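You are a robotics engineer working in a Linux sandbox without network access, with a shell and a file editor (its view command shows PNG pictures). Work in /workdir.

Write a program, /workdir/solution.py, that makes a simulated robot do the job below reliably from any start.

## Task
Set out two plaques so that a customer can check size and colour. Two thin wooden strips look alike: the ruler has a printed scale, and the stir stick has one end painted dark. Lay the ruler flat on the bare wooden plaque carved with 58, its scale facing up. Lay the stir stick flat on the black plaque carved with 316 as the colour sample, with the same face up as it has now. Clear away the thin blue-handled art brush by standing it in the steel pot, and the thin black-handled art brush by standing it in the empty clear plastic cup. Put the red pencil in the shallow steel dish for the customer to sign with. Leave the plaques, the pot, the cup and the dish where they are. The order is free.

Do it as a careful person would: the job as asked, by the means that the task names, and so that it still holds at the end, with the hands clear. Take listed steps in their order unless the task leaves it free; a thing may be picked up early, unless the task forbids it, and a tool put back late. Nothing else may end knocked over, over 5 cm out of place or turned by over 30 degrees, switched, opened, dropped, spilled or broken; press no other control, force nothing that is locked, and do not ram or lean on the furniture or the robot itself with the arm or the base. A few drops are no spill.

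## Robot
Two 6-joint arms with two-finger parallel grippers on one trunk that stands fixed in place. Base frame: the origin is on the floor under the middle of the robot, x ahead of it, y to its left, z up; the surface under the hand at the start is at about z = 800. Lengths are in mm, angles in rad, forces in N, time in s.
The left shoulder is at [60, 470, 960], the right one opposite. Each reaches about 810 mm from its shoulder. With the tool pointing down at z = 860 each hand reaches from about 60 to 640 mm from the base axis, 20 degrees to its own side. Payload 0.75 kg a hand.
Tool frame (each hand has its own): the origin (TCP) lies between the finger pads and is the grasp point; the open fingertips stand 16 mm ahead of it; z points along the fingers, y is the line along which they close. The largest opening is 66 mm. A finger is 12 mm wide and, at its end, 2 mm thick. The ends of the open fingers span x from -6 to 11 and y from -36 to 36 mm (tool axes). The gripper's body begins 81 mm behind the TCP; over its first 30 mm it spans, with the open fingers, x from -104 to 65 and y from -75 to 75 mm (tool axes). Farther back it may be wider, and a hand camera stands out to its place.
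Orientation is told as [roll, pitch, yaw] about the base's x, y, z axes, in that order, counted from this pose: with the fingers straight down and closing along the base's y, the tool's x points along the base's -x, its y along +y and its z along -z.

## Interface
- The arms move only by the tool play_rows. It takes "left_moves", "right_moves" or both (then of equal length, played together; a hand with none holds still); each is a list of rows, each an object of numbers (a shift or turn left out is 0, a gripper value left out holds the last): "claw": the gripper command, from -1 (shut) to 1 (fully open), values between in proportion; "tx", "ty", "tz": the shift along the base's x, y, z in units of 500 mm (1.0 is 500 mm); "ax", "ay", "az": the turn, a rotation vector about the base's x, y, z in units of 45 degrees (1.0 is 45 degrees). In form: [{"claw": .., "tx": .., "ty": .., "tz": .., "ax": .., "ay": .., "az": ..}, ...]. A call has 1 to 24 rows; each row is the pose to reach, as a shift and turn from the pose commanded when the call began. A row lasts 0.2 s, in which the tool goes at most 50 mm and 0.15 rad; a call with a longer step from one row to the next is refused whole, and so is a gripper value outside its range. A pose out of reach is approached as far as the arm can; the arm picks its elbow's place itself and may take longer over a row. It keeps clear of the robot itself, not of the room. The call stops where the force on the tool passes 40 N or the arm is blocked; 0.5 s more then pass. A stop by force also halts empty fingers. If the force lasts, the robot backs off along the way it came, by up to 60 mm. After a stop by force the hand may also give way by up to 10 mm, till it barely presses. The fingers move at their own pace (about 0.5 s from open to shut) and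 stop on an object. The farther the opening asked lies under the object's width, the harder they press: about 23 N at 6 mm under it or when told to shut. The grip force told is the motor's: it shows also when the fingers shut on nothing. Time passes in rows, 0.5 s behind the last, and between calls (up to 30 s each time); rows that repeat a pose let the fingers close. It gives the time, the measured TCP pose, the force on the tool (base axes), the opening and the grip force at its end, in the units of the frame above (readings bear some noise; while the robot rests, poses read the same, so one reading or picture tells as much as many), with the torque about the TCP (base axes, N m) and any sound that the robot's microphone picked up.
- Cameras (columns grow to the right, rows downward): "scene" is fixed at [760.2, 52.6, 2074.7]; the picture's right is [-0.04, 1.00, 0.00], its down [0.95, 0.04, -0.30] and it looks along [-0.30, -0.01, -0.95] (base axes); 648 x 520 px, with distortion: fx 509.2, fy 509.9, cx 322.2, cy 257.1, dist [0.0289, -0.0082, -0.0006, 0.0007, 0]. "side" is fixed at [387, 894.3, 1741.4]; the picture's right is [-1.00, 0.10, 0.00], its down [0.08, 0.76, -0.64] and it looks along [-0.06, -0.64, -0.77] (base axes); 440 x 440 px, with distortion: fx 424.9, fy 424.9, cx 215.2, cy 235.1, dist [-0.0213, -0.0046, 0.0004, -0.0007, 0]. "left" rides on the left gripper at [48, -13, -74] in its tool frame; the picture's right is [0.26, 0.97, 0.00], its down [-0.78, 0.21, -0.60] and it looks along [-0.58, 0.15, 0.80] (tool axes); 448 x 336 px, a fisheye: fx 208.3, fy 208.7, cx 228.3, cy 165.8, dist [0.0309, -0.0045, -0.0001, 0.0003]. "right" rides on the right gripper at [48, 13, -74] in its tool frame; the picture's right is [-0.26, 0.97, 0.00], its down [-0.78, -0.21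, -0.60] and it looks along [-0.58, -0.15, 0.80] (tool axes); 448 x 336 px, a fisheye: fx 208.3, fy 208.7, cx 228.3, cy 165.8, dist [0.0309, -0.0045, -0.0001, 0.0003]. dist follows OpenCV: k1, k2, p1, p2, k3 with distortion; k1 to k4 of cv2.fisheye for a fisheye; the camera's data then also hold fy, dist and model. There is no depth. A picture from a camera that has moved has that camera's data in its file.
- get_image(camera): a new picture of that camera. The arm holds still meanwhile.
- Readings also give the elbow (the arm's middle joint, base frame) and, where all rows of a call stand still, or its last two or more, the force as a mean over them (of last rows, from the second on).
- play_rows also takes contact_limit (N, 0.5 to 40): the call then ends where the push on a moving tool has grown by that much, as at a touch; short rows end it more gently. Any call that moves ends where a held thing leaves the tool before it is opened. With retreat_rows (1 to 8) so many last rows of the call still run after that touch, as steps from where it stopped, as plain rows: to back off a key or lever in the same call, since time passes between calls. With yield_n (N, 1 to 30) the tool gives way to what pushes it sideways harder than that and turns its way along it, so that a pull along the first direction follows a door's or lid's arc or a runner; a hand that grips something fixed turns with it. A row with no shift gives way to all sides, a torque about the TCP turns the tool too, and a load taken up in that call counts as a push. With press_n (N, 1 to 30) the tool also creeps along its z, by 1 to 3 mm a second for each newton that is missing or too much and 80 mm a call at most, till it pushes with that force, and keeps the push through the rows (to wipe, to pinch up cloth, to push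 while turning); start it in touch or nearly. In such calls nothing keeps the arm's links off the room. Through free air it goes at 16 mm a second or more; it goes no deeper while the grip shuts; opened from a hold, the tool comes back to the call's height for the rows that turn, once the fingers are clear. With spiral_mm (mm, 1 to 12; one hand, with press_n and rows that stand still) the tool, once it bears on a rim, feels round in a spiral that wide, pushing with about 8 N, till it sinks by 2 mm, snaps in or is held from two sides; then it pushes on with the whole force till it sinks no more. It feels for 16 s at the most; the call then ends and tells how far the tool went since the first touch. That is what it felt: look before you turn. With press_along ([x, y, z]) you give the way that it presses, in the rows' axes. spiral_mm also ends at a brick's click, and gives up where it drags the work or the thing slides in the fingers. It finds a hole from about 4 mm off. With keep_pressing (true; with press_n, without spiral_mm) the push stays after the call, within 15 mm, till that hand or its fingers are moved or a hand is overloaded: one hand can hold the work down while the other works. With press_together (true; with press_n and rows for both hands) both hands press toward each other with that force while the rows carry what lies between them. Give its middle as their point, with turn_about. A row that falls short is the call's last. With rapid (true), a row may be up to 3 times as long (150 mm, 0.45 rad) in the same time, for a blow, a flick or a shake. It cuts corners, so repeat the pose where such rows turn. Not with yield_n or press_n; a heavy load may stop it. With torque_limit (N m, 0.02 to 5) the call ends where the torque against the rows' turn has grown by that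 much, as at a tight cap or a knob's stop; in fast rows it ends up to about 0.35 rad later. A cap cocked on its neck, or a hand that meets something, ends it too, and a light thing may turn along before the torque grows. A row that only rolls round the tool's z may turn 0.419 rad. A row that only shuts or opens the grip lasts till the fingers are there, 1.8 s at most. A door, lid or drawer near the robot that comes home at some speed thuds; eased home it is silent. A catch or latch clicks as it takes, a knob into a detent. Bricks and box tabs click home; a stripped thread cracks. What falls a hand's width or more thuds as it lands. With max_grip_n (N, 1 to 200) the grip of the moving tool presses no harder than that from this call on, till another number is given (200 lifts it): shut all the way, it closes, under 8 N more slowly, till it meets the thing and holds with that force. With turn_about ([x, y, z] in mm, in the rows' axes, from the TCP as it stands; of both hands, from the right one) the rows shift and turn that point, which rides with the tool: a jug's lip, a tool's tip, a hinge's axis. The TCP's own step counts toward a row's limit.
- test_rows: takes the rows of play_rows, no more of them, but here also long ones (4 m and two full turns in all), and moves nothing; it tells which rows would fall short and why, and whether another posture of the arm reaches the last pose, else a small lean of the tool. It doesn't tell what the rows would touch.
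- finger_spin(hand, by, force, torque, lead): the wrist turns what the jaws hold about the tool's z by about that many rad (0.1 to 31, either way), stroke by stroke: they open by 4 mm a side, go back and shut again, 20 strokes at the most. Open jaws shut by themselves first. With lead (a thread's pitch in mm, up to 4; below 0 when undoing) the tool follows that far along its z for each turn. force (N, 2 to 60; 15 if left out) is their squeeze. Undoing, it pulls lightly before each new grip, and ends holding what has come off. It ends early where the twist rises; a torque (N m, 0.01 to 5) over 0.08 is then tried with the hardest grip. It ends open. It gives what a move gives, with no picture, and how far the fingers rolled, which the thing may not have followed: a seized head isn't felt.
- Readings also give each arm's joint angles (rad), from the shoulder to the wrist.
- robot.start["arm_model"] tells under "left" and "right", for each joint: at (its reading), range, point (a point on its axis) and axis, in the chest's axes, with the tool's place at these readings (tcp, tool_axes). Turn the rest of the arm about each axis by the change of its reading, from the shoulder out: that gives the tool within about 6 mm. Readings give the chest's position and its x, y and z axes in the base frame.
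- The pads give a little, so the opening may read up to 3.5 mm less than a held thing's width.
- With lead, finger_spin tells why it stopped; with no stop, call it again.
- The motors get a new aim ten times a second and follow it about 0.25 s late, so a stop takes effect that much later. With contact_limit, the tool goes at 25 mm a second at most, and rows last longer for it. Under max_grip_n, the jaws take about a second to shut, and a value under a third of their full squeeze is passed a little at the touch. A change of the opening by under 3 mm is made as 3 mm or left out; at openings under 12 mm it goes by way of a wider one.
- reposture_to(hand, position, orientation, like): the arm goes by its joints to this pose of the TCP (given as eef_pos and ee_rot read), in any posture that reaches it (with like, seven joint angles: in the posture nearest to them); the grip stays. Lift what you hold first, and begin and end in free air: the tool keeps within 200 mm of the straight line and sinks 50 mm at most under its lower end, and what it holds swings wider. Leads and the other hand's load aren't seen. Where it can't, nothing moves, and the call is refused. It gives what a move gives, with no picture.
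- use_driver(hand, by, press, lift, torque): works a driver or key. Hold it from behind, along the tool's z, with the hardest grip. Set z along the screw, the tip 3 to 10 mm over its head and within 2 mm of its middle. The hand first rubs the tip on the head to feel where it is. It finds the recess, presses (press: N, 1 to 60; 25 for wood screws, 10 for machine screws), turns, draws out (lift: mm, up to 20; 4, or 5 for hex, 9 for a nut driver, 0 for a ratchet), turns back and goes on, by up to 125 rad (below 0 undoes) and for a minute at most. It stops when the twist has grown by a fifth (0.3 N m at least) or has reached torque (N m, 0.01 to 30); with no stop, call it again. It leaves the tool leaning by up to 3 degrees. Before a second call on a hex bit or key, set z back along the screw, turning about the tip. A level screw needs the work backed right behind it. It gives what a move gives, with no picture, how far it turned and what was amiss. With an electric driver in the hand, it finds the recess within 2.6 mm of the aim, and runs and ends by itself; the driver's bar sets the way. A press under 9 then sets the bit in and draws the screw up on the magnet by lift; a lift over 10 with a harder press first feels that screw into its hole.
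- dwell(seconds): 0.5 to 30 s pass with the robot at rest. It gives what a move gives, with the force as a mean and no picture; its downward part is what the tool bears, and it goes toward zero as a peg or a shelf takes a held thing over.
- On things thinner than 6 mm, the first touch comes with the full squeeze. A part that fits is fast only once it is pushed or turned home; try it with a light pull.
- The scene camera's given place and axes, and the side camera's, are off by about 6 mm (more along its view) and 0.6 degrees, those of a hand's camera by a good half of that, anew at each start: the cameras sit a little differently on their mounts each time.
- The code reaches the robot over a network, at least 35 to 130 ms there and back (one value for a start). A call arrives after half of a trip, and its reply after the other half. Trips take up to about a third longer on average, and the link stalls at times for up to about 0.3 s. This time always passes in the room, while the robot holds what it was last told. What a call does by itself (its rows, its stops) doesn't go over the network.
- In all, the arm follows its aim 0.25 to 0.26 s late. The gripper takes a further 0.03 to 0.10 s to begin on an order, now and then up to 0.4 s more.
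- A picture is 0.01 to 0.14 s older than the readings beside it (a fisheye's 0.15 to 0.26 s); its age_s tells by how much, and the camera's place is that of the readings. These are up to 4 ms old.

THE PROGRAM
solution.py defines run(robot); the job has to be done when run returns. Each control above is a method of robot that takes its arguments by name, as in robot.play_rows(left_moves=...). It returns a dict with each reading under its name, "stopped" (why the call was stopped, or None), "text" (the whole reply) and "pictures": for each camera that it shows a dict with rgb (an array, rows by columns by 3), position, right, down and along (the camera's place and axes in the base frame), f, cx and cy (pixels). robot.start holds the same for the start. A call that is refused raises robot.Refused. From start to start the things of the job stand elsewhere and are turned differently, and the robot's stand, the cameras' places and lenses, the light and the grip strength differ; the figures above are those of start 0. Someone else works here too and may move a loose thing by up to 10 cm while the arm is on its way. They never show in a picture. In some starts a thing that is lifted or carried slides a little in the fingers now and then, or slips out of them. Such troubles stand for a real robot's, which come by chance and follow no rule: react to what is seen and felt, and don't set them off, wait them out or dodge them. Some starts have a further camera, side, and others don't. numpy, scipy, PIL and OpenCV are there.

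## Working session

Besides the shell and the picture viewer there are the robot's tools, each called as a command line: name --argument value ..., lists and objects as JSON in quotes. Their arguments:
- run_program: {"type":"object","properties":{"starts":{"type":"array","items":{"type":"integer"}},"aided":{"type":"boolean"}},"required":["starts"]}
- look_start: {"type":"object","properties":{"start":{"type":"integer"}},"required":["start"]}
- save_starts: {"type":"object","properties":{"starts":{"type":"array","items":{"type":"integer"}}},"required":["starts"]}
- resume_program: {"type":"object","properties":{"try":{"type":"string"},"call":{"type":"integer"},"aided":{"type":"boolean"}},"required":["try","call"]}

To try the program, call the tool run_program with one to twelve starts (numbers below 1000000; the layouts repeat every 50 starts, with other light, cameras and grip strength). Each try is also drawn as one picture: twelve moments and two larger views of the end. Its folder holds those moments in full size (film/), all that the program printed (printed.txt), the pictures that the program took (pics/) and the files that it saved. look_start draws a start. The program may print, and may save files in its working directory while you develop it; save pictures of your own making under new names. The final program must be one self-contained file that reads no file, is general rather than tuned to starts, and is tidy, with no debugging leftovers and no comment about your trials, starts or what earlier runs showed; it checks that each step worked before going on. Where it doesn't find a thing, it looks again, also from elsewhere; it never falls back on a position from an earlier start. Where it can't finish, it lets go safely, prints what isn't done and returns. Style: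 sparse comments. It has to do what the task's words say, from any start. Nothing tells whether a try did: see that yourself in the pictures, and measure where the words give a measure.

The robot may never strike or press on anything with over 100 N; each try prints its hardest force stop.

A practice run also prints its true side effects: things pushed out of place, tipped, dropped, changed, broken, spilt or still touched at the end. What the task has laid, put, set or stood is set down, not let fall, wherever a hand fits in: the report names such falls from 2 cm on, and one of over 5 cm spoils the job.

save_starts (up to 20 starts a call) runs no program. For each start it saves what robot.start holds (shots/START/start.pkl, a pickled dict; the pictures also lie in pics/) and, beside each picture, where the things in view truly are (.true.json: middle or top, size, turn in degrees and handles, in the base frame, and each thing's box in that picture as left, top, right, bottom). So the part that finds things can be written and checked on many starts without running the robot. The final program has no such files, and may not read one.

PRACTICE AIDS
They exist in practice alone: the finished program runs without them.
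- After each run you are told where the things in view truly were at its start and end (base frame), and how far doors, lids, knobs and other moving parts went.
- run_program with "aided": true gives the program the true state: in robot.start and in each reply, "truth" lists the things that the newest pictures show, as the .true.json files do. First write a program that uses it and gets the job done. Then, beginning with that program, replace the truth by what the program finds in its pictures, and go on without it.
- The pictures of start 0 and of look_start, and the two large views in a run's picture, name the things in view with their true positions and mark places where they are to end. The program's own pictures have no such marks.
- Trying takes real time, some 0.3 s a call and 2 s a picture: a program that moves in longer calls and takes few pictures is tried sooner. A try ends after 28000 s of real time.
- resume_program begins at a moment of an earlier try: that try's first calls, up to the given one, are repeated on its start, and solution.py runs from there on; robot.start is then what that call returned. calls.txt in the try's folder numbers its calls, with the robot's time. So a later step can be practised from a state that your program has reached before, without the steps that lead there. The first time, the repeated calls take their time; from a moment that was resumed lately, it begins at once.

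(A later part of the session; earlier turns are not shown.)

```bash
cd /workdir; cat src/d_world.py
```

```text
# ---------------------------------------------------------------- what is known, refined by every picture

def spread(shift_mm, turn_degrees):
    return np.r_[np.broadcast_to(shift_mm, 3), np.radians(np.broadcast_to(turn_degrees, 3))]


@dataclasses.dataclass
class Match:
    """How much of an outline was found in a picture, and how much of it should have been in view."""

    found: float = 0.0
    expected: float = 0.0

    def confirms(self, share, least):
        return self.expected >= least and self.found >= share * self.expected

    def refutes(self, share, least):
        return self.expected >= least and self.found < share * self.expected


class World:
    """A Kalman filter over the things' poses, the cameras' mounts and the errors of the arms' readings."""

    ARM = np.r_[np.radians([1.3, 0.4, 0.4, 4.0, 2.4, 2.8]), 7, 7, 3]
    DRIFT = spread(1.6, 0.35)
    IN_HAND = spread([2.0, 0.25, 1.0], [2.5, 1.2, 0.4])
    CREEP = spread([1.5, 0.05, 0.5], [0.5, 0.7, 0.1])
    SLIDE = spread([9, 0.05, 1.5], [1, 10, 0.1])
    FOUND = np.array([5.0, 5.0, 0.03])
    UNSTEADY = np.array([0.3, 0.3, 0.001])

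    def __init__(self, mounts):
        self.things = make_things()
        self.mounts = mounts
        self.readings, self.openings, self.grips = {}, {}, {}
        self.held = dict.fromkeys(SIDE)
        sigmas = {"scene": spread([5, 5, 10], 0.5), "fringe": [0.25]}
        for hand in SIDE:
            sigmas.update({(hand, "arm"): self.ARM, (hand, "drift"): self.DRIFT,
                           (hand, "mount"): spread(3.2, 0.2), (hand, "grip"): self.IN_HAND})
        sigmas.update(dict.fromkeys(self.things, self.FOUND))
        ends = np.cumsum([len(sigma) for sigma in sigmas.values()])
        self.at = {key: slice(end - len(sigma), end) for (key, sigma), end in zip(sigmas.items(), ends)}
        self.x = np.zeros(ends[-1])
        self.P = np.diag(np.concatenate(list(sigmas.values())) ** 2)
        self.rng = np.random.default_rng(0)
        # The joints' offsets mostly cancel at the fingertips where the tool points down.
        for hand, place in itertools.product(SIDE, ([350, 400, 900], [450, 150, 900])):
            rows = self.error_rows(hand, joints_for(hand, Pose(np.multiply(place, [1, -SIDE[hand], 1]), DOWN)))
            self.measure(rows[:3], np.zeros(3), 5.0)

    def measure(self, rows, surprise, noise):
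        gain = self.P @ rows.T @ np.linalg.inv(rows @ self.P @ rows.T + noise ** 2 * np.eye(len(rows)))
        self.x = self.x + gain @ surprise
        self.P = self.P - gain @ rows @ self.P

    def reset(self, key, value, sigma):
        part = self.at[key]
        self.x[part] = value
        self.P[part, :] = self.P[:, part] = 0
        self.P[part, part] = np.diag(np.square(sigma))

    def loosen(self, key, sigma):
        self.P[self.at[key], self.at[key]] += np.diag(np.square(sigma))

    def state(self):
        return self.x.copy(), self.P.copy()

    def restore(self, state):
        self.x, self.P = state[0].copy(), state[1].copy()
        self.refresh()

    def put(self, thing, place, seat=FLAT):
        """Starts to follow a thing at (x, y, yaw)."""
        self.reset(thing.name, place, self.FOUND)
        thing.seat, thing.settled = seat, False
        thing.pose = Pose([*place[:2], 0], rot_z(place[2])) @ seat

    def seat(self, thing, place):
        """How a fallen thing comes to rest at (x, y, yaw): with its middle as low as what lies under it allows."""
        x, y = combinations(np.linspace(-1, 1, 61) * (thing.length / 2 - 5), np.array([-1, 1]) * max(thing.width / 2 - 5, 0))
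        points = Pose([*place[:2], TABLE], rot_z(place[2])).place(vectors(x, y, 0))
        eye, heights = points.mean(0) + 1e5 * UP, np.zeros(len(x))
        for under in self.known():
            beside = isinstance(under, Vessel) and norm(points - under.pose.p).min() > under.foot - 5
            if under is not thing and not isinstance(under, Border) and not beside:
                heights = np.maximum(heights, norm(points - eye) - under.crossing(eye, unit(points - eye)))
        roll = (None, None) if y.any() else (0, 0)
        z, along, across = optimize.linprog([1, 0, 0], -vectors(1, x, y), -heights, bounds=[(0, None), (None, None), roll]).x
        return Pose((TABLE + z) * UP, rot_y(-np.arctan(along)) @ rot_x(np.arctan(across)))

    def take(self, hand, thing):
        """The jaws centre what they grip, and turn it into line."""
        grip = self.tool(hand).inverse() @ thing.pose
        R = rot_z(-np.arctan(grip.R[1, 0] / grip.R[0, 0])) @ grip.R
        self.held[hand], self.grips[hand] = thing, Pose([grip.p[0], -R[1, 2] * thing.height / 2, grip.p[2]], R)
        self.reset((hand, "grip"), 0, self.IN_HAND)

    def grip(self, hand):
        """The held thing's pose in the tool frame."""
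        slide = self.x[self.at[hand, "grip"]]
        return Pose(slide[:3], rot(slide[3:])) @ self.grips[hand]

    def swing(self, hand):
        """How far the held thing has turned between the fingers since it was taken."""
        return abs(self.x[self.at[hand, "grip"]][4])

    def error_rows(self, hand, joints):
        """How the true tool lies off the read one, as a twist that is linear in the state."""
        tools = tool_at(hand, joints + 1e-5 * np.eye(7, 6))
        turns = np.column_stack([tools[6].twist_to(tools[joint]) for joint in range(6)]) * 1e5
        rows = np.zeros((6, len(self.x)))
        rows[:, self.at[hand, "arm"]] = np.hstack([turns, np.eye(6, 3)])
        rows[:, self.at[hand, "drift"]] = np.eye(6)
        return rows

    def joints(self, hand):
        return joints_for(hand, self.readings[hand])

    def tool(self, hand):
        return self.readings[hand].twisted(self.error_rows(hand, self.joints(hand)) @ self.x)

    def reading_for(self, hand, tool):
        """The joint angles that are read when the tool truly has this pose."""
        joints = joints_for(hand, tool)
        for _ in range(3):
            joints = joints_for(hand, tool.twisted(-self.error_rows(hand, joints) @ self.x))
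        return joints

    def known(self):
        return [thing for thing in self.things.values() if thing.pose]

    def lying(self):
        return [thing for thing in self.known() if not thing.settled and thing not in self.held.values()]

    def refresh(self):
        for thing in self.lying():
            x, y, yaw = self.x[self.at[thing.name]]
            thing.pose = Pose([x, y, 0], rot_z(yaw)) @ thing.seat
        for hand, thing in self.held.items():
            if thing:
                thing.pose = self.tool(hand) @ self.grip(hand)

    def moved(self, hand, reading):
        """Part of a reading's error changes with the posture, so what was learnt of it fades along the way."""
        if hand in self.readings:
            twist = self.readings[hand].twist_to(reading)
            keep = np.exp(-norm(twist[:3]) / 500 - norm(twist[3:]) / 2.5)
            part = self.at[hand, "drift"]
            self.x[part] *= keep
            self.P[part, :] *= keep
            self.P[:, part] *= keep
            self.loosen((hand, "drift"), self.DRIFT * np.sqrt(1 - keep ** 2))
        self.readings[hand] = reading
        self.refresh()

    def arm(self, hand):
        return arm_balls(hand, joints_for(hand, self.tool(hand)), self.openings[hand])

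    def true_view(self, camera, view):
        if camera in SIDE:
            return view.at(self.tool(camera) @ self.mounts[camera].twisted(self.x[self.at[camera, "mount"]]))
        return view.at(view.pose.twisted(self.x[self.at[camera]]))

    def sight(self, camera, view):
        """A test that tells which points the camera sees past the arms."""
        arms = [self.arm(hand) for hand in SIDE if hand != camera]
        covered = finger_mask(view, self.tool(camera), self.openings[camera]) if camera in SIDE else None

        def sees(points):
            pixels, offsets = view.project(points), points - view.pose.p
            seen = view.shows(pixels)
            if covered is not None:
                column, row = np.where(seen[:, None], pixels, 0).astype(int).T
                seen &= ~covered[row, column]
            for middles, radii in arms:
                seen &= first_hit(view.pose.p, unit(offsets), middles, radii + 4) > norm(offsets) + 15
            return seen
        return sees

    def standing_out(self, view, thing, edges):
        """The edge points that nothing hides and that stand out from what lies behind them."""
        offsets = edges.point + 3 * edges.out - view.pose.p
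        rays = unit(offsets)
        met = np.min([np.where(rays[:, 2] < -0.15, np.inf, 1e6)] + [
            neighbour.crossing(view.pose.p, rays) for neighbour in self.known() if neighbour is not thing], 0)
        plain = np.isinf(met) | (edges.kind == Edges.MARK) | isinstance(thing, Vessel)
        if thing in self.held.values() or thing.seat.p[2] > TABLE + 1:
            edges.kind[~plain] = Edges.ANY
            plain[:] = True
        return edges[plain & (met > norm(offsets) - 3)]

    def expected(self, camera, view):
        """The edge points that the picture should show, and whose they are."""
        sees, parts, owners = self.sight(camera, view), [], []
        for thing in self.known():
            if not thing.settled and not (thing in self.held.values() and thing is not self.held.get(camera)):
                edges = thing.edges(view)
                parts.append(self.standing_out(view, thing, edges[sees(edges.point)]))
                owners += [thing.name] * len(parts[-1].point)
        if camera in SIDE and not self.held[camera] and self.openings[camera] > 15:
            tool, tips = self.tool(camera), finger_edges(self.openings[camera])
            parts.append(Edges(tool.place(tips.point), tips.along @ tool.R.T, tips.out @ tool.R.T, tips.mix))
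            owners += ["fingers"] * len(tips.point)
        return (Edges.join(parts), np.array(owners)) if owners else (None, None)

    def edge_search(self, camera, view):
        """For every expected edge point its pixel, its normal and how it shifts along that with the state."""
        edges, owners = self.expected(camera, view)
        if edges is None:
            return None
        pixels = view.project(edges.point)
        slopes = np.stack([view.project(edges.point + 0.1 * axis) - pixels for axis in np.eye(3)], -1) * 10
        along = np.einsum("nij,nj->ni", slopes, edges.along)
        normal = unit(along[:, ::-1] * [1, -1])
        normal *= np.sign(dots(np.einsum("nij,nj->ni", slopes, edges.out), normal))[:, None]
        pull = np.einsum("ni,nij->nj", normal, slopes)

        def twist_rows(centre, axes=np.eye(3)):
            return np.hstack([pull @ axes, np.cross(edges.point - centre, pull) @ axes])

        J = np.zeros((len(pixels), len(self.x)))
        J[:, self.at["fringe"]] = ((edges.kind <= Edges.END) & (owners != "fingers"))[:, None]
        for thing in self.lying():
            J[:, self.at[thing.name]] = twist_rows(thing.pose.p)[:, [0, 1, 5]] * (owners == thing.name)[:, None]
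        if camera in SIDE:
            tool, held = self.tool(camera), owners == getattr(self.held[camera], "name", "")
            J -= (twist_rows(tool.p) * ~(held | (owners == "fingers"))[:, None]) @ self.error_rows(camera, self.joints(camera))
            J[:, self.at[camera, "grip"]] = twist_rows(tool.p, tool.R) * held[:, None]
            J[:, self.at[camera, "mount"]] = -twist_rows(view.pose.p, tool.R)
        else:
            J[:, self.at[camera]] = -twist_rows(view.pose.p)
        pixels = pixels + normal * (J[:, self.at["fringe"]] @ self.x[self.at["fringe"]])[:, None]
        return EdgeSearch(view, edges, owners, pixels, normal, along, J, norm(pull))

    def look(self, camera, view):
        """Like fit, but first tries whether a held thing has slid in the fingers."""
        if self.held.get(camera):
            state, part = self.state(), self.at[camera, "grip"]
            self.loosen((camera, "grip"), self.SLIDE)
            seen = self.fit(camera, view)
            slid = (np.abs(self.x[part] - state[0][part]) > spread(5, 5))[[0, 4]].any()
            if slid and seen[self.held[camera].name].confirms(0.85, 6):
                return seen
            self.restore(state)
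            self.loosen((camera, "grip"), self.CREEP)
        return self.fit(camera, view)

    def fit(self, camera, view):
        """Fits the state to a picture. Gives, for each thing in view, how much of its outline was there."""
        self.reset("fringe", 0, [0.25])
        for thing in self.lying():
            self.loosen(thing.name, self.UNSTEADY)
        before, doubt, P = self.x.copy(), self.P, self.P
        inverse = np.linalg.inv(self.P)
        for step, reach in enumerate((None, None, 5, 3, 2, 2)):
            search = self.edge_search(camera, self.true_view(camera, view))
            if search is None:
                self.x = before
                self.refresh()
                return collections.defaultdict(Match)
            if reach is None:
                self.x = self.x + search.best_shift(doubt / 9 ** step, self.rng)
            else:
                offset, firm = search.nearest_edges(reach)
                change = np.zeros_like(self.x)
                for _ in range(5):
                    agree = firm / (1 + ((offset - search.J @ change) / (search.noise * reach / 2)) ** 2) ** 2
                    weight = agree * search.weight / search.noise ** 2
                    P = np.linalg.inv(inverse + search.J.T @ (weight[:, None] * search.J))
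                    change = P @ (search.J.T @ (weight * offset) + inverse @ (before - self.x))
                self.x = self.x + change
            self.refresh()
        self.P = (P + P.T) / 2
        there = firm * (np.abs(offset - search.J @ change) < np.where(search.across, 2.5, 1.6) * search.noise)
        parts = {"all": search.owners != "fingers"}
        for name in self.things:
            parts[name], parts[name, "ends"] = search.owners == name, (search.owners == name) & search.across
        return {key: Match(there[part] @ search.weight[part], search.weight[part].sum()) for key, part in parts.items()}


class EdgeSearch:
    """Looks for the picture's edges across the expected ones."""

    def __init__(self, view, edges, owners, pixels, normal, along, J, scale):
        self.view, self.edges, self.owners = view, edges, owners
        self.pixels, self.normal, self.along, self.J = pixels, normal, along, J
        self.across = (edges.kind == Edges.END) | (edges.kind == Edges.MARK)
        self.weight = np.where(self.across, 1, np.clip(1.3 * norm(along), 0.02, 1))
        self.noise = np.hypot(np.where(edges.kind >= Edges.FAINT, 0.9, 0.6), 0.25 * scale)

    def strengths(self, reach):
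        """Edge strength every half pixel across the outline; 1 is just clear of the picture's grain."""
        offsets = np.arange(-reach - 2, reach + 2.1, 0.5)
        sideways = self.along * np.minimum(2, 2 / np.maximum(norm(self.along)[:, None], 1e-6))
        pixels = self.pixels[:, None] + offsets[:, None] * self.normal[:, None]
        colours = sum(self.view.colours(pixels + k * sideways[:, None]) for k in (-1, -0.5, 0, 0.5, 1)) / 5
        slopes = 2 * ndimage.gaussian_filter1d(colours, 1.6, order=1, axis=1)
        slope, kind = dots(slopes, self.edges.mix[:, None]), self.edges.kind[:, None]
        return offsets, np.select([kind == Edges.SIDE, kind == Edges.END, kind == Edges.MARK, kind == Edges.FAINT],
                                  [slope / 2.5, slope / 4, np.maximum(slope / 4, norm(slopes) / 16), np.abs(slope) / 0.8],
                                  norm(slopes) / 5)

    def best_shift(self, doubt, rng):
        """A random search along the most doubtful ways of the state, for when the outlines may be far off."""
        root = np.linalg.cholesky(doubt)
        _, sizes, ways = np.linalg.svd(np.sqrt(self.weight / self.weight.sum())[:, None] * self.J @ root, full_matrices=False)
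        if sizes[0] < 0.8:
            return 0
        modes = root @ ways[:min(9, (sizes > 0.25).sum())].T
        effect = self.J @ modes
        blur = max(1.0, sizes[0] / 2.5)
        offsets, strength = self.strengths(int(min(45, 4 * sizes[0] + 4)))
        strength = np.clip(strength / 2.5 - 0.2, 0, 1)
        mean, scatter, rows = np.zeros(modes.shape[1]), np.eye(modes.shape[1]), np.arange(len(effect))
        for width in np.geomspace(blur, 0.7, 8):
            wide = ndimage.gaussian_filter1d(ndimage.maximum_filter1d(strength, int(width) * 2 + 1, axis=1), 1.5 * width, axis=1)
            tries = mean + rng.standard_normal((1500, len(mean))) @ np.linalg.cholesky(scatter).T
            index = np.clip(((tries @ effect.T - offsets[0]) * 2 + 0.5).astype(int), 0, len(offsets) - 1)
            score = wide[rows, index] @ self.weight - 0.5 * dots(tries, tries)
            best = tries[np.argsort(-score)[:80]]
            mean, scatter = best.mean(0), 1.2 * np.atleast_2d(np.cov(best.T)) + 1e-6 * np.eye(len(mean))
        return modes @ mean

    def nearest_edges(self, reach):
        offsets, strength = self.strengths(reach)
        left, middle, right = strength[:, 2:-4], strength[:, 3:-3], strength[:, 4:-2]
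        peak = (middle >= left) & (middle > right) & (middle > 1)
        pick = (peak * np.sqrt(np.abs(middle)) * np.exp(-0.5 * (offsets[3:-3] / reach) ** 2)).argmax(1)
        a, b, c = (values[np.arange(len(pick)), pick] for values in (left, middle, right))
        fine = np.clip((a - c) / np.minimum(2 * (a - 2 * b + c), -1e-6), -0.5, 0.5)
        return offsets[3:-3][pick] + fine / 2, peak.any(1).astype(float)
```

```bash
cd /workdir; cat src/e_plan.py src/f_arm.py
```

```text
# ---------------------------------------------------------------- choosing grasps, places and ways

HOVER = 100.0
PARKED = {hand: Pose([105, -225 * side, 1100], rot_z(1.39 * side) @ DOWN) for hand, side in SIDE.items()}


class Setback(Exception):
    """A step did not work out, so the table has to be looked over again."""


@dataclasses.dataclass
class Plan:
    """grasp: the tool in the thing's frame; goal: the thing in the target's frame; entry: from there to the way in."""

    cost: float
    hand: str
    thing: Thing
    target: Thing
    grasp: Pose
    goal: Pose
    entry: np.ndarray
    drag: bool = False


def jaw_gap(thing):
    return thing.width + (16 if isinstance(thing, Slab) else 19)


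def is_deep(target):
    return isinstance(target, Vessel) and target.height > target.rim


def table_spot(pose):
    spot = Thing("table")
    spot.pose = pose
    return spot


def cheapest(plans):
    return min(filter(None, plans), key=lambda plan: plan.cost, default=None)


def grasps(thing, target):
    """Tool poses in the thing's frame, with the fingertips on the ground, and what each costs."""
    pitches = np.radians([-30, -20, -10, 0, 10, 20, 30])
    if isinstance(thing, Slab):
        spot, pitch, turn = combinations(np.arange(-120, 121, 15), pitches * 0.75, (0, np.pi))
        cost = (spot / 25) ** 2 + (pitch / 0.1) ** 2
    elif is_deep(target):
        spot, pitch, turn = combinations((5, 15, 25, 35, 47), pitches, (0, np.pi))
        cost = ((spot - 15) / 8) ** 2 + (pitch / 0.3) ** 2 + 4 * (turn == 0)
    else:
        spot, pitch, turn = combinations(np.arange(-50, 51, 12.5), pitches, (0, np.pi))
        cost = ((spot + 15 * np.cos(turn)) / 22) ** 2 + (pitch / 0.25) ** 2
    R = rot_z(turn) @ rot_y(pitch) @ DOWN
    return Pose(vectors(spot, 0, 4.9 * np.abs(np.sin(pitch))) - R @ FINGERTIP, R), cost


def goals(thing, target):
    """Poses in the target's frame at which to let the thing go, the ways in and what each costs."""
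    if isinstance(target, Slab):
        along, across, tilt, turn = combinations((-20, 0, 20), np.arange(-30, 31, 10), np.radians(np.arange(-21, 22, 7)), (0, np.pi))
        poses = Pose(vectors(along, across, target.height + 2.5 + (thing.width / 2 + 7) * np.abs(np.sin(tilt))), rot_x(tilt) @ rot_z(turn))
        return poses, vectors(0 * along, 0, 35), (along / 25) ** 2 + (across / 16) ** 2 + (tilt / 0.2) ** 2
    if not isinstance(target, Vessel):
        return Pose([[0, 0, 2]], np.eye(3)), vectors(0, 0, [35]), np.zeros(1)
    headings = np.linspace(0, 2 * np.pi, 24, endpoint=False)
    if is_deep(target):
        heading, turn = combinations(headings, [0])
        foot, depth = np.array([13 - target.foot, 0, 12]), target.height - 12
        slope = np.arctan2(depth, target.foot + target.rim - 30)
        entry = rot_z(heading) @ np.array([-0.7 * foot[0], 0, depth + 30])
    else:
        heading, turn = combinations(headings, (0, np.pi))
        foot = np.array([22 - target.foot, 0, 12])
        slope = np.arctan2(target.height - 3, target.foot + target.rim - 24)
        entry = vectors(0 * heading, 0, target.height + 15)
    leaning = Pose(rot_z(heading) @ foot, rot_z(heading) @ rot_y(-slope))
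    return leaning @ Pose(vectors(thing.length / 2, 0 * turn, -thing.height / 2), rot_z(turn)), entry, 0 * heading


def between(start, end, step):
    """Poses along the straight line, without the first."""
    twist = start.twist_to(end)
    count = int(norm(twist[:3]) / step) + 1
    return [start.twisted(twist * share) for share in np.arange(1, count + 1) / count]


def stack(poses):
    return Pose(np.stack([pose.p for pose in poses]), np.stack([pose.R for pose in poses]))


def sweep(hand, stops, shift, turn):
    """Joint angles from stop to stop, in steps that move the tool by no more than shift and turn."""
    steps = []
    for start, end in zip(stops, stops[1:]):
        tools = tool_at(hand, np.linspace(start, end, 13))
        turns = np.arccos(np.clip((dots(tools.R[1:], tools.R[:-1]).sum(-1) - 1) / 2, -1, 1))
        count = int(12 * max(norm(np.diff(tools.p, axis=0)).max() / shift, turns.max() / turn)) + 1
        steps += list(np.linspace(start, end, count + 1)[1:])
    return np.array(steps)


def raised(hand, tool, height):
    """The pose lifted to that height, drawn in and tilted as far as the arm's reach and joints ask."""
    wrist = tool.p + (height - tool.p[2]) * UP - HAND * tool.R[:, 2] - shoulder(hand)
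    excess = max(0, norm(wrist[:2]) - np.sqrt(max(590 ** 2 - wrist[2] ** 2, 0)))
    joints = joints_for(hand, Pose(np.r_[tool.p[:2] - excess * unit(wrist[:2]), height], tool.R))
    return tool_at(hand, np.minimum(joints, HIGHEST + 0.03))


def crowding(gap):
    return np.where(gap > 2.5, (np.maximum(16 - gap, 0) / 4) ** 2, np.inf)


class Planner:
    def __init__(self, world):
        self.world = world
        self.setbacks = collections.Counter()
        self.rng = np.random.default_rng(0)

    def gaps(self, points, ignore=()):
        """How far each point is from the things and from the robot's platform."""
        gaps = np.hypot(np.maximum(points[..., 0] - 175, 0), np.maximum(points[..., 2] - 835, 0))
        for thing in self.world.known():
            if thing not in ignore and not isinstance(thing, Border):
                gaps = np.minimum(gaps, thing.distance(points))
        return gaps

    def clearance(self, hand, joints, opening, thing=None, grip=None, touching=None):
        """The narrowest gap in each posture. The fingertips and their load may meet the table and what is in touching."""
        middles, radii = arm_balls(hand, joints, opening)
        big = radii > 10
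        fine, fine_radii, bulk = middles[..., ~big, :], radii[~big], middles[..., big, :]
        if grip:
            load, load_radii = thing.balls()
            fine = np.concatenate([fine, (tool_at(hand, joints) @ grip).place(load)], -2)
            fine_radii = np.r_[fine_radii, load_radii]
        fine_gaps = self.gaps(fine, (thing, touching))
        if touching is None:
            fine_gaps = np.minimum(fine_gaps, fine[..., 2] - TABLE)
        idle, idle_radii = self.world.arm(other(hand))
        bulk_gaps = np.minimum.reduce([
            self.gaps(bulk, [thing]), bulk[..., 2] - TABLE,
            np.hypot(np.maximum(norm(bulk[..., :2] - shoulder(hand)[:2]) - 65, 0), np.maximum(bulk[..., 2] - 990, 0)),
            (norm(bulk[..., None, :] - idle[idle_radii > 22]) - idle_radii[idle_radii > 22]).min(-1) - 15])
        return np.minimum((fine_gaps - fine_radii).min(-1), (bulk_gaps - radii[big]).min(-1) - 3)

    def bed(self, thing):
        """The plaque on which a thing lies flat, or else the thing itself."""
        plaques = [under for under in self.world.known() if getattr(under, "jagged", 0) and thing.pose.R[2, 2] > 0.995
                   and thing.pose.p[2] > TABLE + under.height - 3 and under.distance(thing.pose.p) < 10]
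        return plaques[0] if plaques else thing

    def descent_cost(self, hand, thing, tools, opening):
        steps = tools[:, None].shifted(np.outer([0, 12, 30, 60, HOVER], UP))
        joints = joints_for(hand, steps)
        gap = self.clearance(hand, joints, opening, thing, touching=self.bed(thing)).min(-1)
        tips = tools.place(FINGERTIP + np.outer([-0.5, 0.5], [0, opening, 0]))[..., 2].min(-1)
        possible = np.isfinite(strain(joints[:, 3])) & (tips > TABLE - 2)
        return crowding(gap) + strain(joints[:, 0]) + np.where(possible, 0, np.inf)

    def delivery_cost(self, hand, thing, target, tool, grip, entry):
        way_in = joints_for(hand, tool.shifted(np.outer(np.linspace(0, 1, 6), entry)))
        way_out = joints_for(hand, tool.shifted(np.outer([0, -25, -50], tool.R[:, 2])))
        gap = min(self.clearance(hand, way_in, thing.width, thing, grip, target).min(),
                  self.clearance(hand, way_out, jaw_gap(thing) + 10, thing, touching=target).min())
        return crowding(gap - 4) + 0.3 * strain(way_in).max() + 0.1 * strain(way_out).max()

    def deliveries(self, hand, thing, target, holds, costs):
        """The cheapest plan that takes one of these grasps on to the target."""
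        poses, entries, goal_costs = goals(thing, target)
        tools = (target.pose @ poses)[None] @ holds[:, None]
        joints = joints_for(hand, tools)
        swing = np.abs(joints - joints_for(hand, thing.pose @ holds)[:, None])[..., 3:].sum(-1)
        total = costs[:, None] + goal_costs + strain(joints) + 0.25 * swing
        best = None
        for index in np.argsort(total, axis=None)[:500]:
            i, j = np.unravel_index(index, total.shape)
            if total[i, j] >= (best.cost if best else np.inf):
                break
            cost = total[i, j] + self.delivery_cost(hand, thing, target, tools[i, j], holds[i].inverse(), target.pose.R @ entries[j])
            if cost < (best.cost if best else np.inf):
                best = Plan(cost, hand, thing, target, holds[i], poses[j], entries[j])
        return best

    def direct(self, thing, target):
        holds, costs = grasps(thing, target)
        costs += self.rng.uniform(0, 3, len(costs)) * max(self.setbacks[thing] - 1, 0)
        plans = []
        for hand in SIDE:
            usable = np.flatnonzero(np.isfinite(strain(joints_for(hand, thing.pose @ holds))))
            if len(usable):
                total = costs[usable] + self.descent_cost(hand, thing, thing.pose @ holds[usable], jaw_gap(thing))
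                plans.append(self.deliveries(hand, thing, target, holds[usable], total))
        return cheapest(plans)

    def onward(self, hand, target):
        """The plan for a thing that is already in the hand."""
        return self.deliveries(hand, self.world.held[hand], target, stack([self.world.grip(hand).inverse()]), np.zeros(1))

    def free_spots(self, thing, top):
        """Empty places on the table for the thing, each as a target, with the room around it."""
        x, y, yaw = combinations(np.arange(260, 521, 30), np.arange(-560, 561, 30), np.radians(np.arange(0, 360, 30)))
        poses = Pose(vectors(x, y, TABLE), rot_z(yaw))
        points = poses.place(thing.balls()[0][::2])
        room = np.minimum(self.gaps(points, [thing]), top.room(thing)[top.cell(points)]).min(-1)
        return poses[room > 14], room[room > 14]

    def direct_from(self, pose, thing, target):
        start, thing.pose = thing.pose, pose
        plan = self.direct(thing, target)
        thing.pose = start
        return plan

    def relay(self, thing, target, top):
        """The first leg of the cheapest way to the target by way of a free spot on the table."""
        poses, room = self.free_spots(thing, top)
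        holds, costs = grasps(thing, target)
        nearest = min(SIDE, key=lambda hand: norm(shoulder(hand) - target.pose.p))
        first = min(SIDE, key=lambda hand: norm(shoulder(hand) - thing.pose.p))
        easiest = np.argsort(costs)[:4]
        rough = (strain(joints_for(nearest, poses[:, None] @ holds[easiest])) + costs[easiest]).min(-1)
        rough += (np.maximum(norm(poses.p - shoulder(first)) - 540, 0) / 25) ** 2 + (np.maximum(50 - room, 0) / 12) ** 2
        best = None
        for index in np.argsort(rough + norm(poses.p - thing.pose.p) / 300)[:25]:
            leg = self.direct(thing, table_spot(poses[index]))
            rest = leg and self.direct_from(poses[index], thing, target)
            if rest:
                leg.cost += rest.cost + (max(50 - room[index], 0) / 12) ** 2 + 10
                best = cheapest([best, leg])
                if best.cost < 20:
                    break
        return best

    def drag(self, thing, target):
        """The plan that pulls a strip clear with the shut fingertips, where there is no room to grip it."""
        start, plans = Pose([*thing.pose.p[:2], TABLE], rot_z(thing.pose.yaw)), []
        turn, pitch = combinations((0, np.pi), (-0.2, 0, 0.2))
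        R = start.R @ rot_z(turn) @ rot_y(pitch) @ DOWN
        tools = Pose(thing.pose.place(thing.height * UP) - R @ FINGERTIP, R)
        costs = {hand: self.descent_cost(hand, thing, tools, 0) + (pitch / 0.1) ** 2 for hand in SIDE}
        hand = min(SIDE, key=lambda hand: costs[hand].min())
        for x, y in combinations((-45, 0, 45), (-40, -22, 0, 22, 40)).T:
            end = start @ Pose([x, y, 0], np.eye(3))
            gaps = [self.gaps(pose.place(thing.balls()[0]), [thing]).min() for pose in [start] + between(start, end, 10)]
            rest = min(gaps) > min(gaps[0] - 1, 4) and end.p[0] > 265 and self.direct_from(end, thing, target)
            if rest and np.isfinite(costs[hand].min()):
                press = thing.pose.inverse() @ tools[costs[hand].argmin()]
                cost = costs[hand].min() + rest.cost + np.hypot(x, y) / 15 + 25
                plans.append(Plan(cost, hand, thing, target, press, end, end.p - start.p, drag=True))
        return cheapest(plans)

    def plan(self, thing, target, top):
        plan = self.direct(thing, target)
        if not plan or plan.cost > 18:
            plan = cheapest([plan, self.relay(thing, target, top)])
        if not plan and isinstance(thing, Slab):
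            plan = self.drag(thing, target)
        return plan

    def route(self, hand, end, opening):
        """Tool poses that lead to the end through free air, as low as is safe."""
        world = self.world
        start, thing = world.tool(hand), world.held[hand]
        best, lowest = None, np.inf
        for rise in (None, 0, 25, 55, 90, 130, 180, 240, 300):
            stops = [end]
            if rise is not None:
                up, over = (raised(hand, pose, max(start.p[2], end.p[2]) + rise) for pose in (start, end))
                stops = between(start, up, 40) + [over] + between(over, end, 40)
            joints = sweep(hand, joints_for(hand, stack([start] + stops)), 14, 0.08)
            gaps = self.clearance(hand, joints, opening, thing, thing and world.grip(hand))
            cost = ((np.maximum(28 - gaps, 0) / 10) ** 4).sum() / 4 + (rise or 0) / 25 + 0.3 * (rise is not None)
            if cost < lowest and gaps.min() > min(3, gaps[0] - 2, gaps[-1] - 2) and joints[:, 4].min() > 0.15:
                best, lowest = stops, cost
        if best is None:
            raise Setback("no free way")
        return best


# ---------------------------------------------------------------- moving an arm

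LIGHT_PUSH, BARE_TOUCH = 4, 1
ROW_UNITS = np.repeat([500, np.pi / 4], 3)


def read_pose(reply, hand):
    return Pose(reply[f"{hand}_eef_pos"], Rotation.from_euler("xyz", reply[f"{hand}_ee_rot"]).as_matrix() @ DOWN)


class Arm:
    """Takes the tool to true poses, making up for the joints' offsets, sag and friction."""

    def __init__(self, robot, world, hand):
        self.robot, self.world, self.hand = robot, world, hand
        self.way = np.zeros(6)
        self.read(robot.start)

    def read(self, reply):
        self.squeezing = reply[f"{self.hand}_grip_force"] > 5
        self.world.openings[self.hand] = reply[f"{self.hand}_opening"]
        self.world.moved(self.hand, read_pose(reply, self.hand))

    @property
    def tool(self):
        return self.world.tool(self.hand)

    @property
    def opening(self):
        return self.world.openings[self.hand]

    def command_for(self, joints):
        """Each joint trails its command the way it last went, and the shoulder gives under the arm's weight."""
        load = norm((skeleton(self.hand, joints)[1] - shoulder(self.hand))[:2]) / 400
        friction = np.array([0.16, 0.35 + 0.65 * load, 0.36, 0.13, 0.16, 0.16])
        return joints + np.radians(self.way * friction - [0, 1.4 * load, 0, 0, 0, 0])

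    def play(self, commands, opening=None, push=0):
        """Plays joint angles as rows; the first stands for the pose commanded so far."""
        options = {"press_n": push, "press_along": [0, 0, -1]} if push else {}
        tools = tool_at(self.hand, np.array(commands))
        for first in range(0, len(commands) - 1, 24):
            twists = [tools[first].twist_to(tool) / ROW_UNITS for tool in tools[first + 1:first + 25]]
            rows = [dict(zip(("tx", "ty", "tz", "ax", "ay", "az"), twist.tolist())) for twist in twists]
            if opening is not None:
                rows[0]["claw"] = float(np.clip(opening / 33 - 1, -1, 1))
            try:
                reply = self.robot.play_rows(**{f"{self.hand}_moves": rows}, **options)
            except self.robot.Refused as refusal:
                raise Setback(f"the {self.hand} arm refused a move: {refusal}") from refusal
            self.read(reply)
            stopped = reply["stopped"] or ("a pose was out of reach" if "out of reach" in reply["text"] else "")
            thing = self.world.held[self.hand]
            if thing and (self.opening < 0.45 * thing.width or "left the tool" in stopped):
                self.world.held[self.hand] = None
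                raise Setback(f"the {thing.name} slipped out of the fingers")
            if stopped:
                raise Setback(f"the {self.hand} arm did not finish a move ({stopped})")

    def follow(self, poses, step=20, opening=None, push=0):
        joints = self.world.joints(self.hand)
        stops = [self.command_for(joints)]
        for pose in poses:
            aim = np.clip(self.world.reading_for(self.hand, pose), *JOINT_ENDS)
            self.way = np.where(np.abs(aim - joints) > 0.003, np.sign(aim - joints), self.way)
            stops.append(self.command_for(aim))
            joints = aim
        self.play([stops[0], *sweep(self.hand, stops, step, step / 330), stops[-1]], opening, push)

    def stay(self, rows, opening=None, push=0):
        self.play([self.world.joints(self.hand)] * (rows + 1), opening, push)

    def slide(self, pose, step=20):
        self.follow(between(self.tool, pose, 30), step)

    def is_at(self, pose, tolerance):
        twist = self.tool.twist_to(pose)
        return (norm(twist[:2]) < tolerance and abs(twist[2]) < 1.5 * tolerance and norm(twist[3:]) < tolerance / 110)

    def settle(self, pose, tolerance, tries=5):
        for _ in range(tries):
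            if not self.is_at(pose, tolerance):
                self.slide(pose)

    def touch(self, pose):
        """Goes down to the pose and feels on until the fingertips bear lightly."""
        self.follow([pose.shifted(1.5 * UP)], step=6)
        for _ in range(4):
            before = self.tool.p[2]
            self.stay(4, push=LIGHT_PUSH)
            if before - self.tool.p[2] < 1:
                break

    def set_opening(self, opening, push=0):
        self.stay(3, opening, push)

    def grip(self):
        """Shuts the jaws; the fingertips may catch on the table on the way, which halts them."""
        for _ in range(3):
            with contextlib.suppress(Setback):
                return self.set_opening(0, BARE_TOUCH)
        raise Setback(f"the {self.hand} fingers do not shut")
```

```bash
cd /workdir; cat dev/trace.py; echo -----; cat dev/exp4.py; echo -----; cat dev/build.py; echo ----; cat dev/tplan.py; echo ----; cat dev/ok.py; echo; cat dev/onpl.py; ls dev runs shots
```

```text
# ======== development tracing
import pickle, time, traceback
np.set_printoptions(linewidth=250, suppress=True, precision=1)
_LOG, _CALLS, _STATE = [], [], {}
_TN = {'pot': 'brush pot', 'cup': 'mixing cup', 'dish': 'steel parts dish', 'blue brush': 'art brush', 'black brush': 'art brush'}
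def _log(*a): _LOG.append(f"[{len(_CALLS)}] " + ' '.join(map(str, a)))
class _Proxy:
    def __init__(s, r): s._r = r; s.start = r.start; s.Refused = r.Refused
    def __getattr__(s, n):
        def f(**k):
            r = getattr(s._r, n)(**k); _CALLS.append((n, k, r)); _STATE['r'] = r
            if n == 'play_rows':
                _STATE['move'] = r
                for l in r['text'].split('\n'):
                    if 'reach' in l or not l.startswith(('clock', 'left', 'right', 'chest', 'truth', 'taken', 'stops so far')) and l.strip(): _log('TEXT', l[:300])
                if 'press_n' in k:
                    h = 'left' if 'left_moves' in k else 'right'; _log(' press', r[h + '_eef_pos'], r[h + '_force'], r[h + '_opening'], r['clock'])
            return r
        return f
def _truth(t):
    T = [x for x in _STATE.get('r', {}).get('truth', []) if x['name'] == _TN.get(t.name, t.name)]
    return min(T, key=lambda x: norm(np.array(x['centre']) - t.pose.p), default=None)
def _wrap(cls, name, after=None, before=None):
    old = getattr(cls, name)
    def new(s, *a, **k):
        if before: before(s, *a, **k)
        r = old(s, *a, **k)
        if after: after(s, r, *a, **k)
        return r
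    setattr(cls, name, new)
def _b_look(w, cam, v, *a, **k): _STATE['tool'] = {h: w.tool(h) for h in SIDE}
def _a_look(w, r, cam, v, *a, **k):
    o = ''
    for h in SIDE:
        if h == cam:
            d = _STATE['tool'][h].twist_to(w.tool(h)); o += f" d{h[0]} {d[:3]}{np.degrees(d[3:])}"
        t = w.held[h]
        if t and h == cam:
            g = w.x[w.at[h, 'grip']]; o += f" grip {g[:3]}{np.degrees(g[3:])}"; x = _truth(t)
            if x: o += f" est-true {t.pose.place([0, 0, t.height / 2]) - x['centre']} tilt {np.degrees(np.arcsin(t.pose.R[2, 0])):.0f}/{x['tilt']} yaw {np.degrees(np.arctan2(t.pose.R[1, 0], t.pose.R[0, 0])):.0f}/{x['yaw']}"
    _log('look', cam, ' '.join(f"{(n if isinstance(n, str) else 'e').replace(' ', '')[:7]}:{x.found:.0f}/{x.expected:.0f}" for n, x in r.items() if x.expected), o)
    if 'search' in _STATE and r['all'].expected:
        s, (off, firm) = _STATE['search']; im = cv2.resize(v.rgb.astype(np.uint8), None, fx=2, fy=2, interpolation=cv2.INTER_CUBIC)
        for u, a in zip(s.pixels, firm * (np.abs(off) < 1.6 * s.noise)): cv2.circle(im, tuple(((u + .5) * 2 - .5).round().astype(int).tolist()), 1, (0, 255, 0) if a > .3 else (255, 0, 0), -1)
        _STATE.setdefault('ims', {})[len(_CALLS)] = cv2.imencode('.jpg', im[..., ::-1])[1]
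_wrap(World, 'look', _a_look, _b_look)
_wrap(EdgeSearch, 'nearest_edges', lambda s, r, *a: _STATE.update(search=(s, r)))
def _a_follow(a, r, poses, *x, **k):
    d = poses[-1].twist_to(a.tool); m = _STATE['move']
    _log(' move', a.hand[0], 'P' if k.get('push') else '', poses[-1].p.round(), 'err', d[:3], np.degrees(d[3:]), 'F', m[a.hand + '_force'], 'o', a.opening, 't', m['clock'])
_wrap(Arm, 'follow', _a_follow)
_wrap(Arm, 'touch', lambda a, r, p: _log(' touched', p.twist_to(a.tool)[:3]))
_wrap(Arm, 'set_opening', lambda a, r, o, *x, **k: _log(' jaws', o, '->', a.opening, _STATE['move'][a.hand + '_grip_force'], a.tool.p, _STATE['move']['text'][-90:].replace('\n', ' ') if 'ound' in _STATE['move']['text'] else ''))
def _show(p):
    g = p.grasp
    return f"{p.thing.name}>{p.target.name} {p.hand} cost {p.cost:.0f} spot {g.place(FINGERTIP)[0]:.0f} pitch {np.degrees(np.arcsin(g.R[0, 2])):.0f} flip {int(g.R[0, 0] > 0)} goal {p.goal.p}"
_wrap(Job, 'pick', before=lambda j, p, *a: _log('PICK', _show(p)))
_wrap(Job, 'deliver', before=lambda j, p: _log('DELIVER', _show(p)))
_wrap(Job, 'drag', before=lambda j, p: _log('DRAG', _show(p), p.entry))
_wrap(TopView, 'long_things', lambda t, r, *a: r and _log('FOUND', {k: np.round(v, 2).tolist() for k, v in r.items()}))
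_wrap(TopView, 'vessel', lambda t, r, v: _log('FOUND', v.name, np.round(r, 2).tolist()))
_wrap(View, 'changes', lambda v, r, e, p: p.shape[1] < 100 and _STATE.setdefault('shares', []).append(f"{r.mean(-1).max():.2f}"))
_wrap(World, 'seat', lambda w, r, t, p: _log('SEAT', t.name, r.p[2].round(1), np.degrees(turn_of(r.R))))
def _a_survey(j, r, *a, **k):
    o = []
    for t in j.things.values():
        x = t.pose and _truth(t)
        if x: o.append(f"{t.name[:7]}{'*' * t.settled} {(t.pose.p[:2] - x['centre'][:2]).round()}")
        elif not t.pose: o.append(t.name + ' LOST')
    _log('SURVEY', ' '.join(o), 'shares', *_STATE.pop('shares', []))
_wrap(Job, 'survey', _a_survey)
_init = Setback.__init__
def _sb(s, *a): _init(s, *a); _log('SETBACK', *a)
Setback.__init__ = _sb
_run = run
def run(robot):
    t0 = time.process_time()
    try:
        _run(_Proxy(robot))
    except Exception:
        _log(traceback.format_exc()); print(traceback.format_exc())
    finally:
        _log('cpu', time.process_time() - t0)
        open('log.txt', 'w').write('\n'.join(_LOG) + '\n')
        pickle.dump((robot.start, _CALLS, _STATE.get('ims')), open('calls.pkl', 'wb'))
-----

# experiment: forced recovery paths
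_done = set()
_cd = Job.check_delivery
def _check(j, hand, target):
    t = j.world.held[hand]
    if t.name not in _done and target in j.targets.values():
        _done.add(t.name); raise Setback('forced put back')
    return _cd(j, hand, target)
Job.check_delivery = _check
_find = Job.find
def _f(j, things, camera, *a, **k):
    _find(j, things, camera, *a, **k)
    if camera == 'scene' and 'hide' not in _done:
        _done.add('hide')
        for n in ('pencil', 'cup', 'black brush', 'stir stick'): j.things[n].pose = None
Job.find = _f
_plan = Planner.plan
def _p(p, thing, target, top):
    if isinstance(thing, Slab) and ('drag', thing.name) not in _done:
        _done.add(('drag', thing.name)); d = p.drag(thing, target)
        if d: d.cost = 1; return d
    return _plan(p, thing, target, top)
Planner.plan = _p
-----
import glob,sys
def text(upto='z',extra=None):
    s=''.join(open(f).read() for f in sorted(glob.glob('/workdir/src/*.py')) if f.split('/')[-1][0]<=upto)
    return s+(open(extra).read() if extra else '')
if __name__=='__main__':
    s=text('z',sys.argv[1] if len(sys.argv)>1 else None).rstrip()+'\n'
    open('/workdir/solution.py','w').write(s); open('/workdir/dev/sol.py','w').write(text())
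----
from tw import *
from truth import load
def truth_world(s):
    T=truth(s); w=World({})
    for h in SIDE: w.moved(h,PARKED[h]); w.openings[h]=66
    for n,t in w.things.items():
        if TN.get(n,n) in T: tt=T[TN.get(n,n)]; w.put(t,[*tt['centre'][:2],0 if n in TN else np.radians(tt['yaw'])])
    return w
def show(p):
    if not p: return 'NONE'
    g=p.grasp; tip=g.place(FINGERTIP); pitch=np.degrees(np.arcsin(g.R[0,2])); o=f"{p.hand[0]}{p.cost:.0f} s{tip[0]:.0f} p{pitch:.0f} f{int(g.R[0,0]>0)}"
    if isinstance(p.target,Slab) and not p.drag: o+=f" @{p.goal.p[0]:.0f},{p.goal.p[1]:.0f},{np.degrees(np.arcsin(abs(p.goal.R[2,1]))):.0f}"
    if p.drag: return o+f' DRAG{p.entry.round()}'
    if p.target.name=='table': o+=f" R{p.target.pose.p[0]:.0f},{p.target.pose.p[1]:.0f}"
    return o
if __name__=='__main__':
  for s in map(int,sys.argv[1:]) if len(sys.argv)>1 else range(40):
    w=truth_world(s); pl=Planner(w); top=TopView(View(load(s)['pictures']['scene'])); o=[]; t0=time.time()
    x=top.GRID[...,0]; b=top.border(0); top.bare=(x>(b[0][0] if b else 250))&(np.abs(top.GRID[...,1])<600)
    for n,tn in TARGETS.items():
        th=w.things[n]; p=pl.plan(th,w.things[tn],top); t=show(p)
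        if p and p.target.name=='table':
            th.pose=p.target.pose; p=pl.plan(th,w.things[tn],top); t+=' > '+show(p)
        if p: th.pose=p.target.pose@p.goal; th.settled=True
        o.append(t)
    print(s,' | '.join(o),f'{time.time()-t0:.1f}s')
----
import sys,glob,re
# one line of setbacks and notable events per run
for d in sys.argv[1:]:
    L=open(d+'/log.txt').read().split('\n')
    ev=[l for l in L if re.search('SETBACK|DRAG|Traceback|LOST|>table.* cost',l) and 'DELIVER' not in l]
    F=max([abs(float(m.group(1))) for l in L for m in [re.search(r'(?:F|press \[[^\]]*\]) \[[^,]*,[^,]*, ([^\]]*)\]',l)] if m])
    print(d.split('/')[-1],'Fz',F,'|',' | '.join(e[:70] for e in ev))

from load2 import *
np.set_printoptions(linewidth=200,precision=1,suppress=True)
S={s['call']:s for r,s in snaps('017_start69')}
s=S[39]; w=world(s); now=w.true_view('scene',View(s['pic'])); earlier=View(S[22]['pic']); t=w.things['ruler']; P=w.things['bare plaque']
print('true',np.array([610,-346])-[610,-350],'plaque',P.pose.p)
poses=P.pose@P.resting_poses(t); b=t.balls()[0][4:]
sh=now.changes(earlier,poses.place(b*[1,.6,1])).mean(-1); i=sh.argmax(); print(sh[i],poses[i].p-P.pose.p,np.degrees(poses[i].yaw))
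for k in (1.5,1.7):
    out=now.changes(earlier,poses.place(b*[1,k,1])).mean(-1); i=(sh-out).argmax(); print(k,sh[i],out[i],poses[i].p-P.pose.p,np.degrees(poses[i].yaw))
top=TopView(now); im=np.hstack([np.repeat(now.changes(earlier,top.points(821))[...,None],3,-1),np.clip(top.level(821)[0]/255,0,1)[...,::-1]][::-1][k][150:220,80:300] for k in range(2)) if 0 else np.vstack([np.repeat(now.changes(earlier,top.points(821))[...,None],3,-1)[150:225,80:300],np.clip(top.level(821)[0]/255,0,1)[150:225,80:300,::-1]])
cv2.imwrite('../view/h.png',cv2.resize((im*255).astype(np.uint8),None,fx=4,fy=4))
for c in (42,47,54,57):
    s=S[c]
    for dx in (-6,-3,0,3,6):
        w=world(s); t=w.things['ruler']; P=w.things['bare plaque']; w.put(t,[P.pose.p[0]+dx,P.pose.p[1]+4,np.radians(88)],t.seat)
        r=w.look('right',View(s['pic'])); print(c,dx,f"{r['ruler'].found:.0f}/{r['ruler'].expected:.0f}",t.pose.p-P.pose.p,np.degrees(t.pose.yaw).round(1))
dev:
boot.pkl
boot.py
build.py
c1.py
c2.py
c3.py
c4.py
ch.py
ev.py
exp1.py
exp2.py
exp3.py
exp4.py
fing.py
fing2.py
firsts.pkl
firsts.py
fit2.py
fitpost.py
fr.py
fz.py
gr.py
held.py
hy.py
inplace.py
load2.py
lying.py
m.py
margins.py
mont.py
moves.py
mv.py
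mv2.py
mv3.py
occl.py
ok.py
onpl.py
ortho.py
pert.py
pert2.py
piv.py
piv2.py
piv3.py
post.pkl
post2.pkl
prof.py
replay.py
sagr.py
shapes.py
shapes2.py
snap.py
snap2.py
sol.py
src_old
t2.py
t3.py
tplan.py
tr.py
trace.py
truth.py
tsearch.py
tw.py
tw2.py
tw3.py
v1.py
v2.py
way.py

runs:
003_start0
004_start1
004_start18
005_start0
006_start1
006_start2
006_start3
006_start4
007_start10
007_start11
007_start12
007_start5
007_start6
007_start7
007_start8
007_start9
008_start10
008_start18
008_start5
008_start8
009_start10
009_start13
009_start14
009_start15
009_start16
009_start17
010_start16
010_start17
011_start19
011_start20
011_start21
011_start22
011_start23
011_start24
011_start25
011_start26
011_start27
011_start28
012_start26
012_start29
012_start30
012_start31
012_start32
012_start33
012_start34
012_start35
012_start36
012_start37
012_start38
012_start39
013_start31
013_start32
014_start30
014_start32
014_start37
014_start50
014_start51
014_start52
014_start53
014_start54
014_start56
014_start57
014_start59
014_start61
015_start51
015_start52
015_start53
015_start54
015_start56
015_start59
015_start60
015_start62
016_start52
016_start59
016_start60
016_start63
016_start64
016_start65
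016_start66
016_start67
017_start68
017_start69
017_start70
replay

shots:
0
1
10
11
12
13
14
15
16
17
18
19
2
20
21
22
23
24
25
26
27
28
29
3
30
31
32
33
34
35
36
37
38
39
4
5
6
7
8
9
```

```bash
cd /workdir/runs; grep -l "LOST" 01[1-6]*/log.txt | tr '\n' ' '; echo; grep -h "SURVEY.*LOST" 01[1-6]*/log.txt | grep -o "[a-z]* [a-z]* LOST" | sort | uniq -c; cat ../dev/load2.py ../dev/snap2.py ../dev/tw.py ../dev/truth.py | cut -c1-260
```

```text
import pickle,glob
from sol import *
def world(s):
    Q=lambda p:p and Pose(*p)
    w=World({h:Q(p) for h,p in s['mounts'].items()}); w.x,w.P=s['x'].copy(),s['P'].copy(); w.openings=dict(s['openings'])
    w.readings={h:Q(p) for h,p in s['readings'].items()}; w.grips={h:Q(p) for h,p in s['grips'].items()}
    w.held={h:n and w.things[n] for h,n in s['held'].items()}
    for n,(p,seat,settled,L) in s['things'].items():
        t=w.things[n]; t.pose,t.seat,t.settled=Q(p),Q(seat),settled
        if isinstance(t,Border): t.length=L
    return w
def snaps(pattern='*'):
    for f in sorted(glob.glob(f'/workdir/runs/{pattern}/snap2.pkl')):
        for s in pickle.load(open(f,'rb')): yield f.split('/')[-2],s
"""Replays runs with their own solution.py and stores the world before each look."""
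import pickle,sys,os,importlib.util,numpy as np
for run in sys.argv[1:]:
    d='/workdir/runs/'+run
    spec=importlib.util.spec_from_file_location('solution',d+'/solution.py'); S=importlib.util.module_from_spec(spec); sys.modules['solution']=S; spec.loader.exec_module(S)
    st,calls,_=pickle.load(open(d+'/calls.pkl','rb')); out=[]
    class R:
        start=st; i=0
        class Refused(Exception): pass
        def __getattr__(s,n):
            def f(**k):
                m,kk,r=calls[R.i]
                if m!=n: raise KeyError('diverged')
                R.i+=1; return r
            return f
    old=S.World.look
    P=lambda p:p and (p.p.copy(),p.R.copy())
    def look(w,cam,v):
        out.append(dict(call=R.i,cam=cam,pic=calls[R.i-1][2]['pictures'][cam],truth=calls[R.i-1][2].get('truth'),x=w.x.copy(),P=w.P.copy(),openings=dict(w.openings),held={h:t and t.name for h,t in w.held.items()},
          things={t.name:(P(t.pose),P(t.seat),t.settled,t.length) for t in w.things.values()},**{k:{h:P(p) for h,p in getattr(w,k).items()} for k in ('readings','grips','mounts')}))
        return old(w,cam,v)
    S.World.look=look
    os.chdir('/workdir/runs/replay'); S.run(R()); pickle.dump(out,open(d+'/snap2.pkl','wb')); print(run,len(out),R.i,len(calls))
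import time,sys,pickle
from sol import *
from exp1 import pose
from truth import truth
np.set_printoptions(linewidth=220,suppress=True,precision=2)
TN={'pot':'brush pot','cup':'mixing cup','dish':'steel parts dish'}
PARKED={h:Pose([105,-225*g,1100],rot_z(1.39*g)@DOWN) for h,g in SIDE.items()}
def setup(st,scene):
    mounts={h:Pose(*pose(st,h)).inverse()@View(st['pictures'][h]).pose for h in SIDE}
    w=World(mounts); v=View(scene); tv=TopView(v); th=w.things
    for h in SIDE: w.moved(h,PARKED[h]); w.openings[h]=65.9
    f=tv.long_things([t for t in th.values() if isinstance(t,(Slab,Rod))])
    for n in TN: f[n]=tv.vessel(th[n])
    for n,x in f.items(): w.put(th[n],x[1:])
    for a,n in enumerate(('near edge','side edge')):
        b=tv.border(a)
        if b: w.put(th[n],b[0]); th[n].length=b[1]
    return w,f,w.look('scene',v)
def errs(w,T):
    o=[]
    for n,t in w.things.items():
        if TN.get(n,n) in T and t.pose:
            tt=T[TN.get(n,n)]; x=w.x[w.at[n]]; dy=0 if n in TN else (np.degrees(x[2])-tt['yaw']+90)%180-90
            o.append(f"{n[:7]} {x[0]-tt['centre'][0]:.1f},{x[1]-tt['centre'][1]:.1f},{dy:.1f}")
    return ' | '.join(o)
def sup(s): return " ".join(f"{str(n if isinstance(n,str) else chr(101))[:7]}:{x.found:.0f}/{x.expected:.0f}" for n,x in s.items() if x.expected)
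def draw(w,k=2):
    s=w.search; im=cv2.resize(s.view.rgb.astype(np.uint8),None,fx=k,fy=k,interpolation=cv2.INTER_CUBIC)
    for u,a in zip(s.pixels,w.agree): cv2.circle(im,tuple(((u+.5)*k-.5).round().astype(int).tolist()),1,(0,255,0) if a>.3 else (255,0,0),-1)
    return im
import json,pickle,numpy as np,glob
def load(s): return pickle.load(open(f'/workdir/shots/{s}/start.pkl','rb'))
def truth(s):
    out={}
    for f in glob.glob(f'/workdir/shots/{s}/pics/*.true.json'):
        for t in json.load(open(f))['things']:
            n=t['name']
            out[(n,tuple(t['centre']))]=t
    res={}
    br=sorted([t for (n,_),t in out.items() if n=='art brush'],key=lambda t:t['centre'][1])
    for (n,_),t in out.items():
        if n!='art brush': res[n]=t
    for t in br: res['black brush' if t['centre'][1]<0 else 'blue brush']=t
    return res
if __name__=='__main__':
    T={s:truth(s) for s in range(40)}
    names=sorted({n for t in T.values() for n in t})
    for n in names:
        a=np.array([t[n]['centre']+t[n]['size']+[t[n]['yaw'],t[n]['tilt']]+t[n]['foot_top_z'] for t in T.values() if n in t])
        print(n,len(a)); print('  min',a.min(0)); print('  max',a.max(0)); print('  yaw',sorted(a[:,6].astype(int).tolist()))
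```

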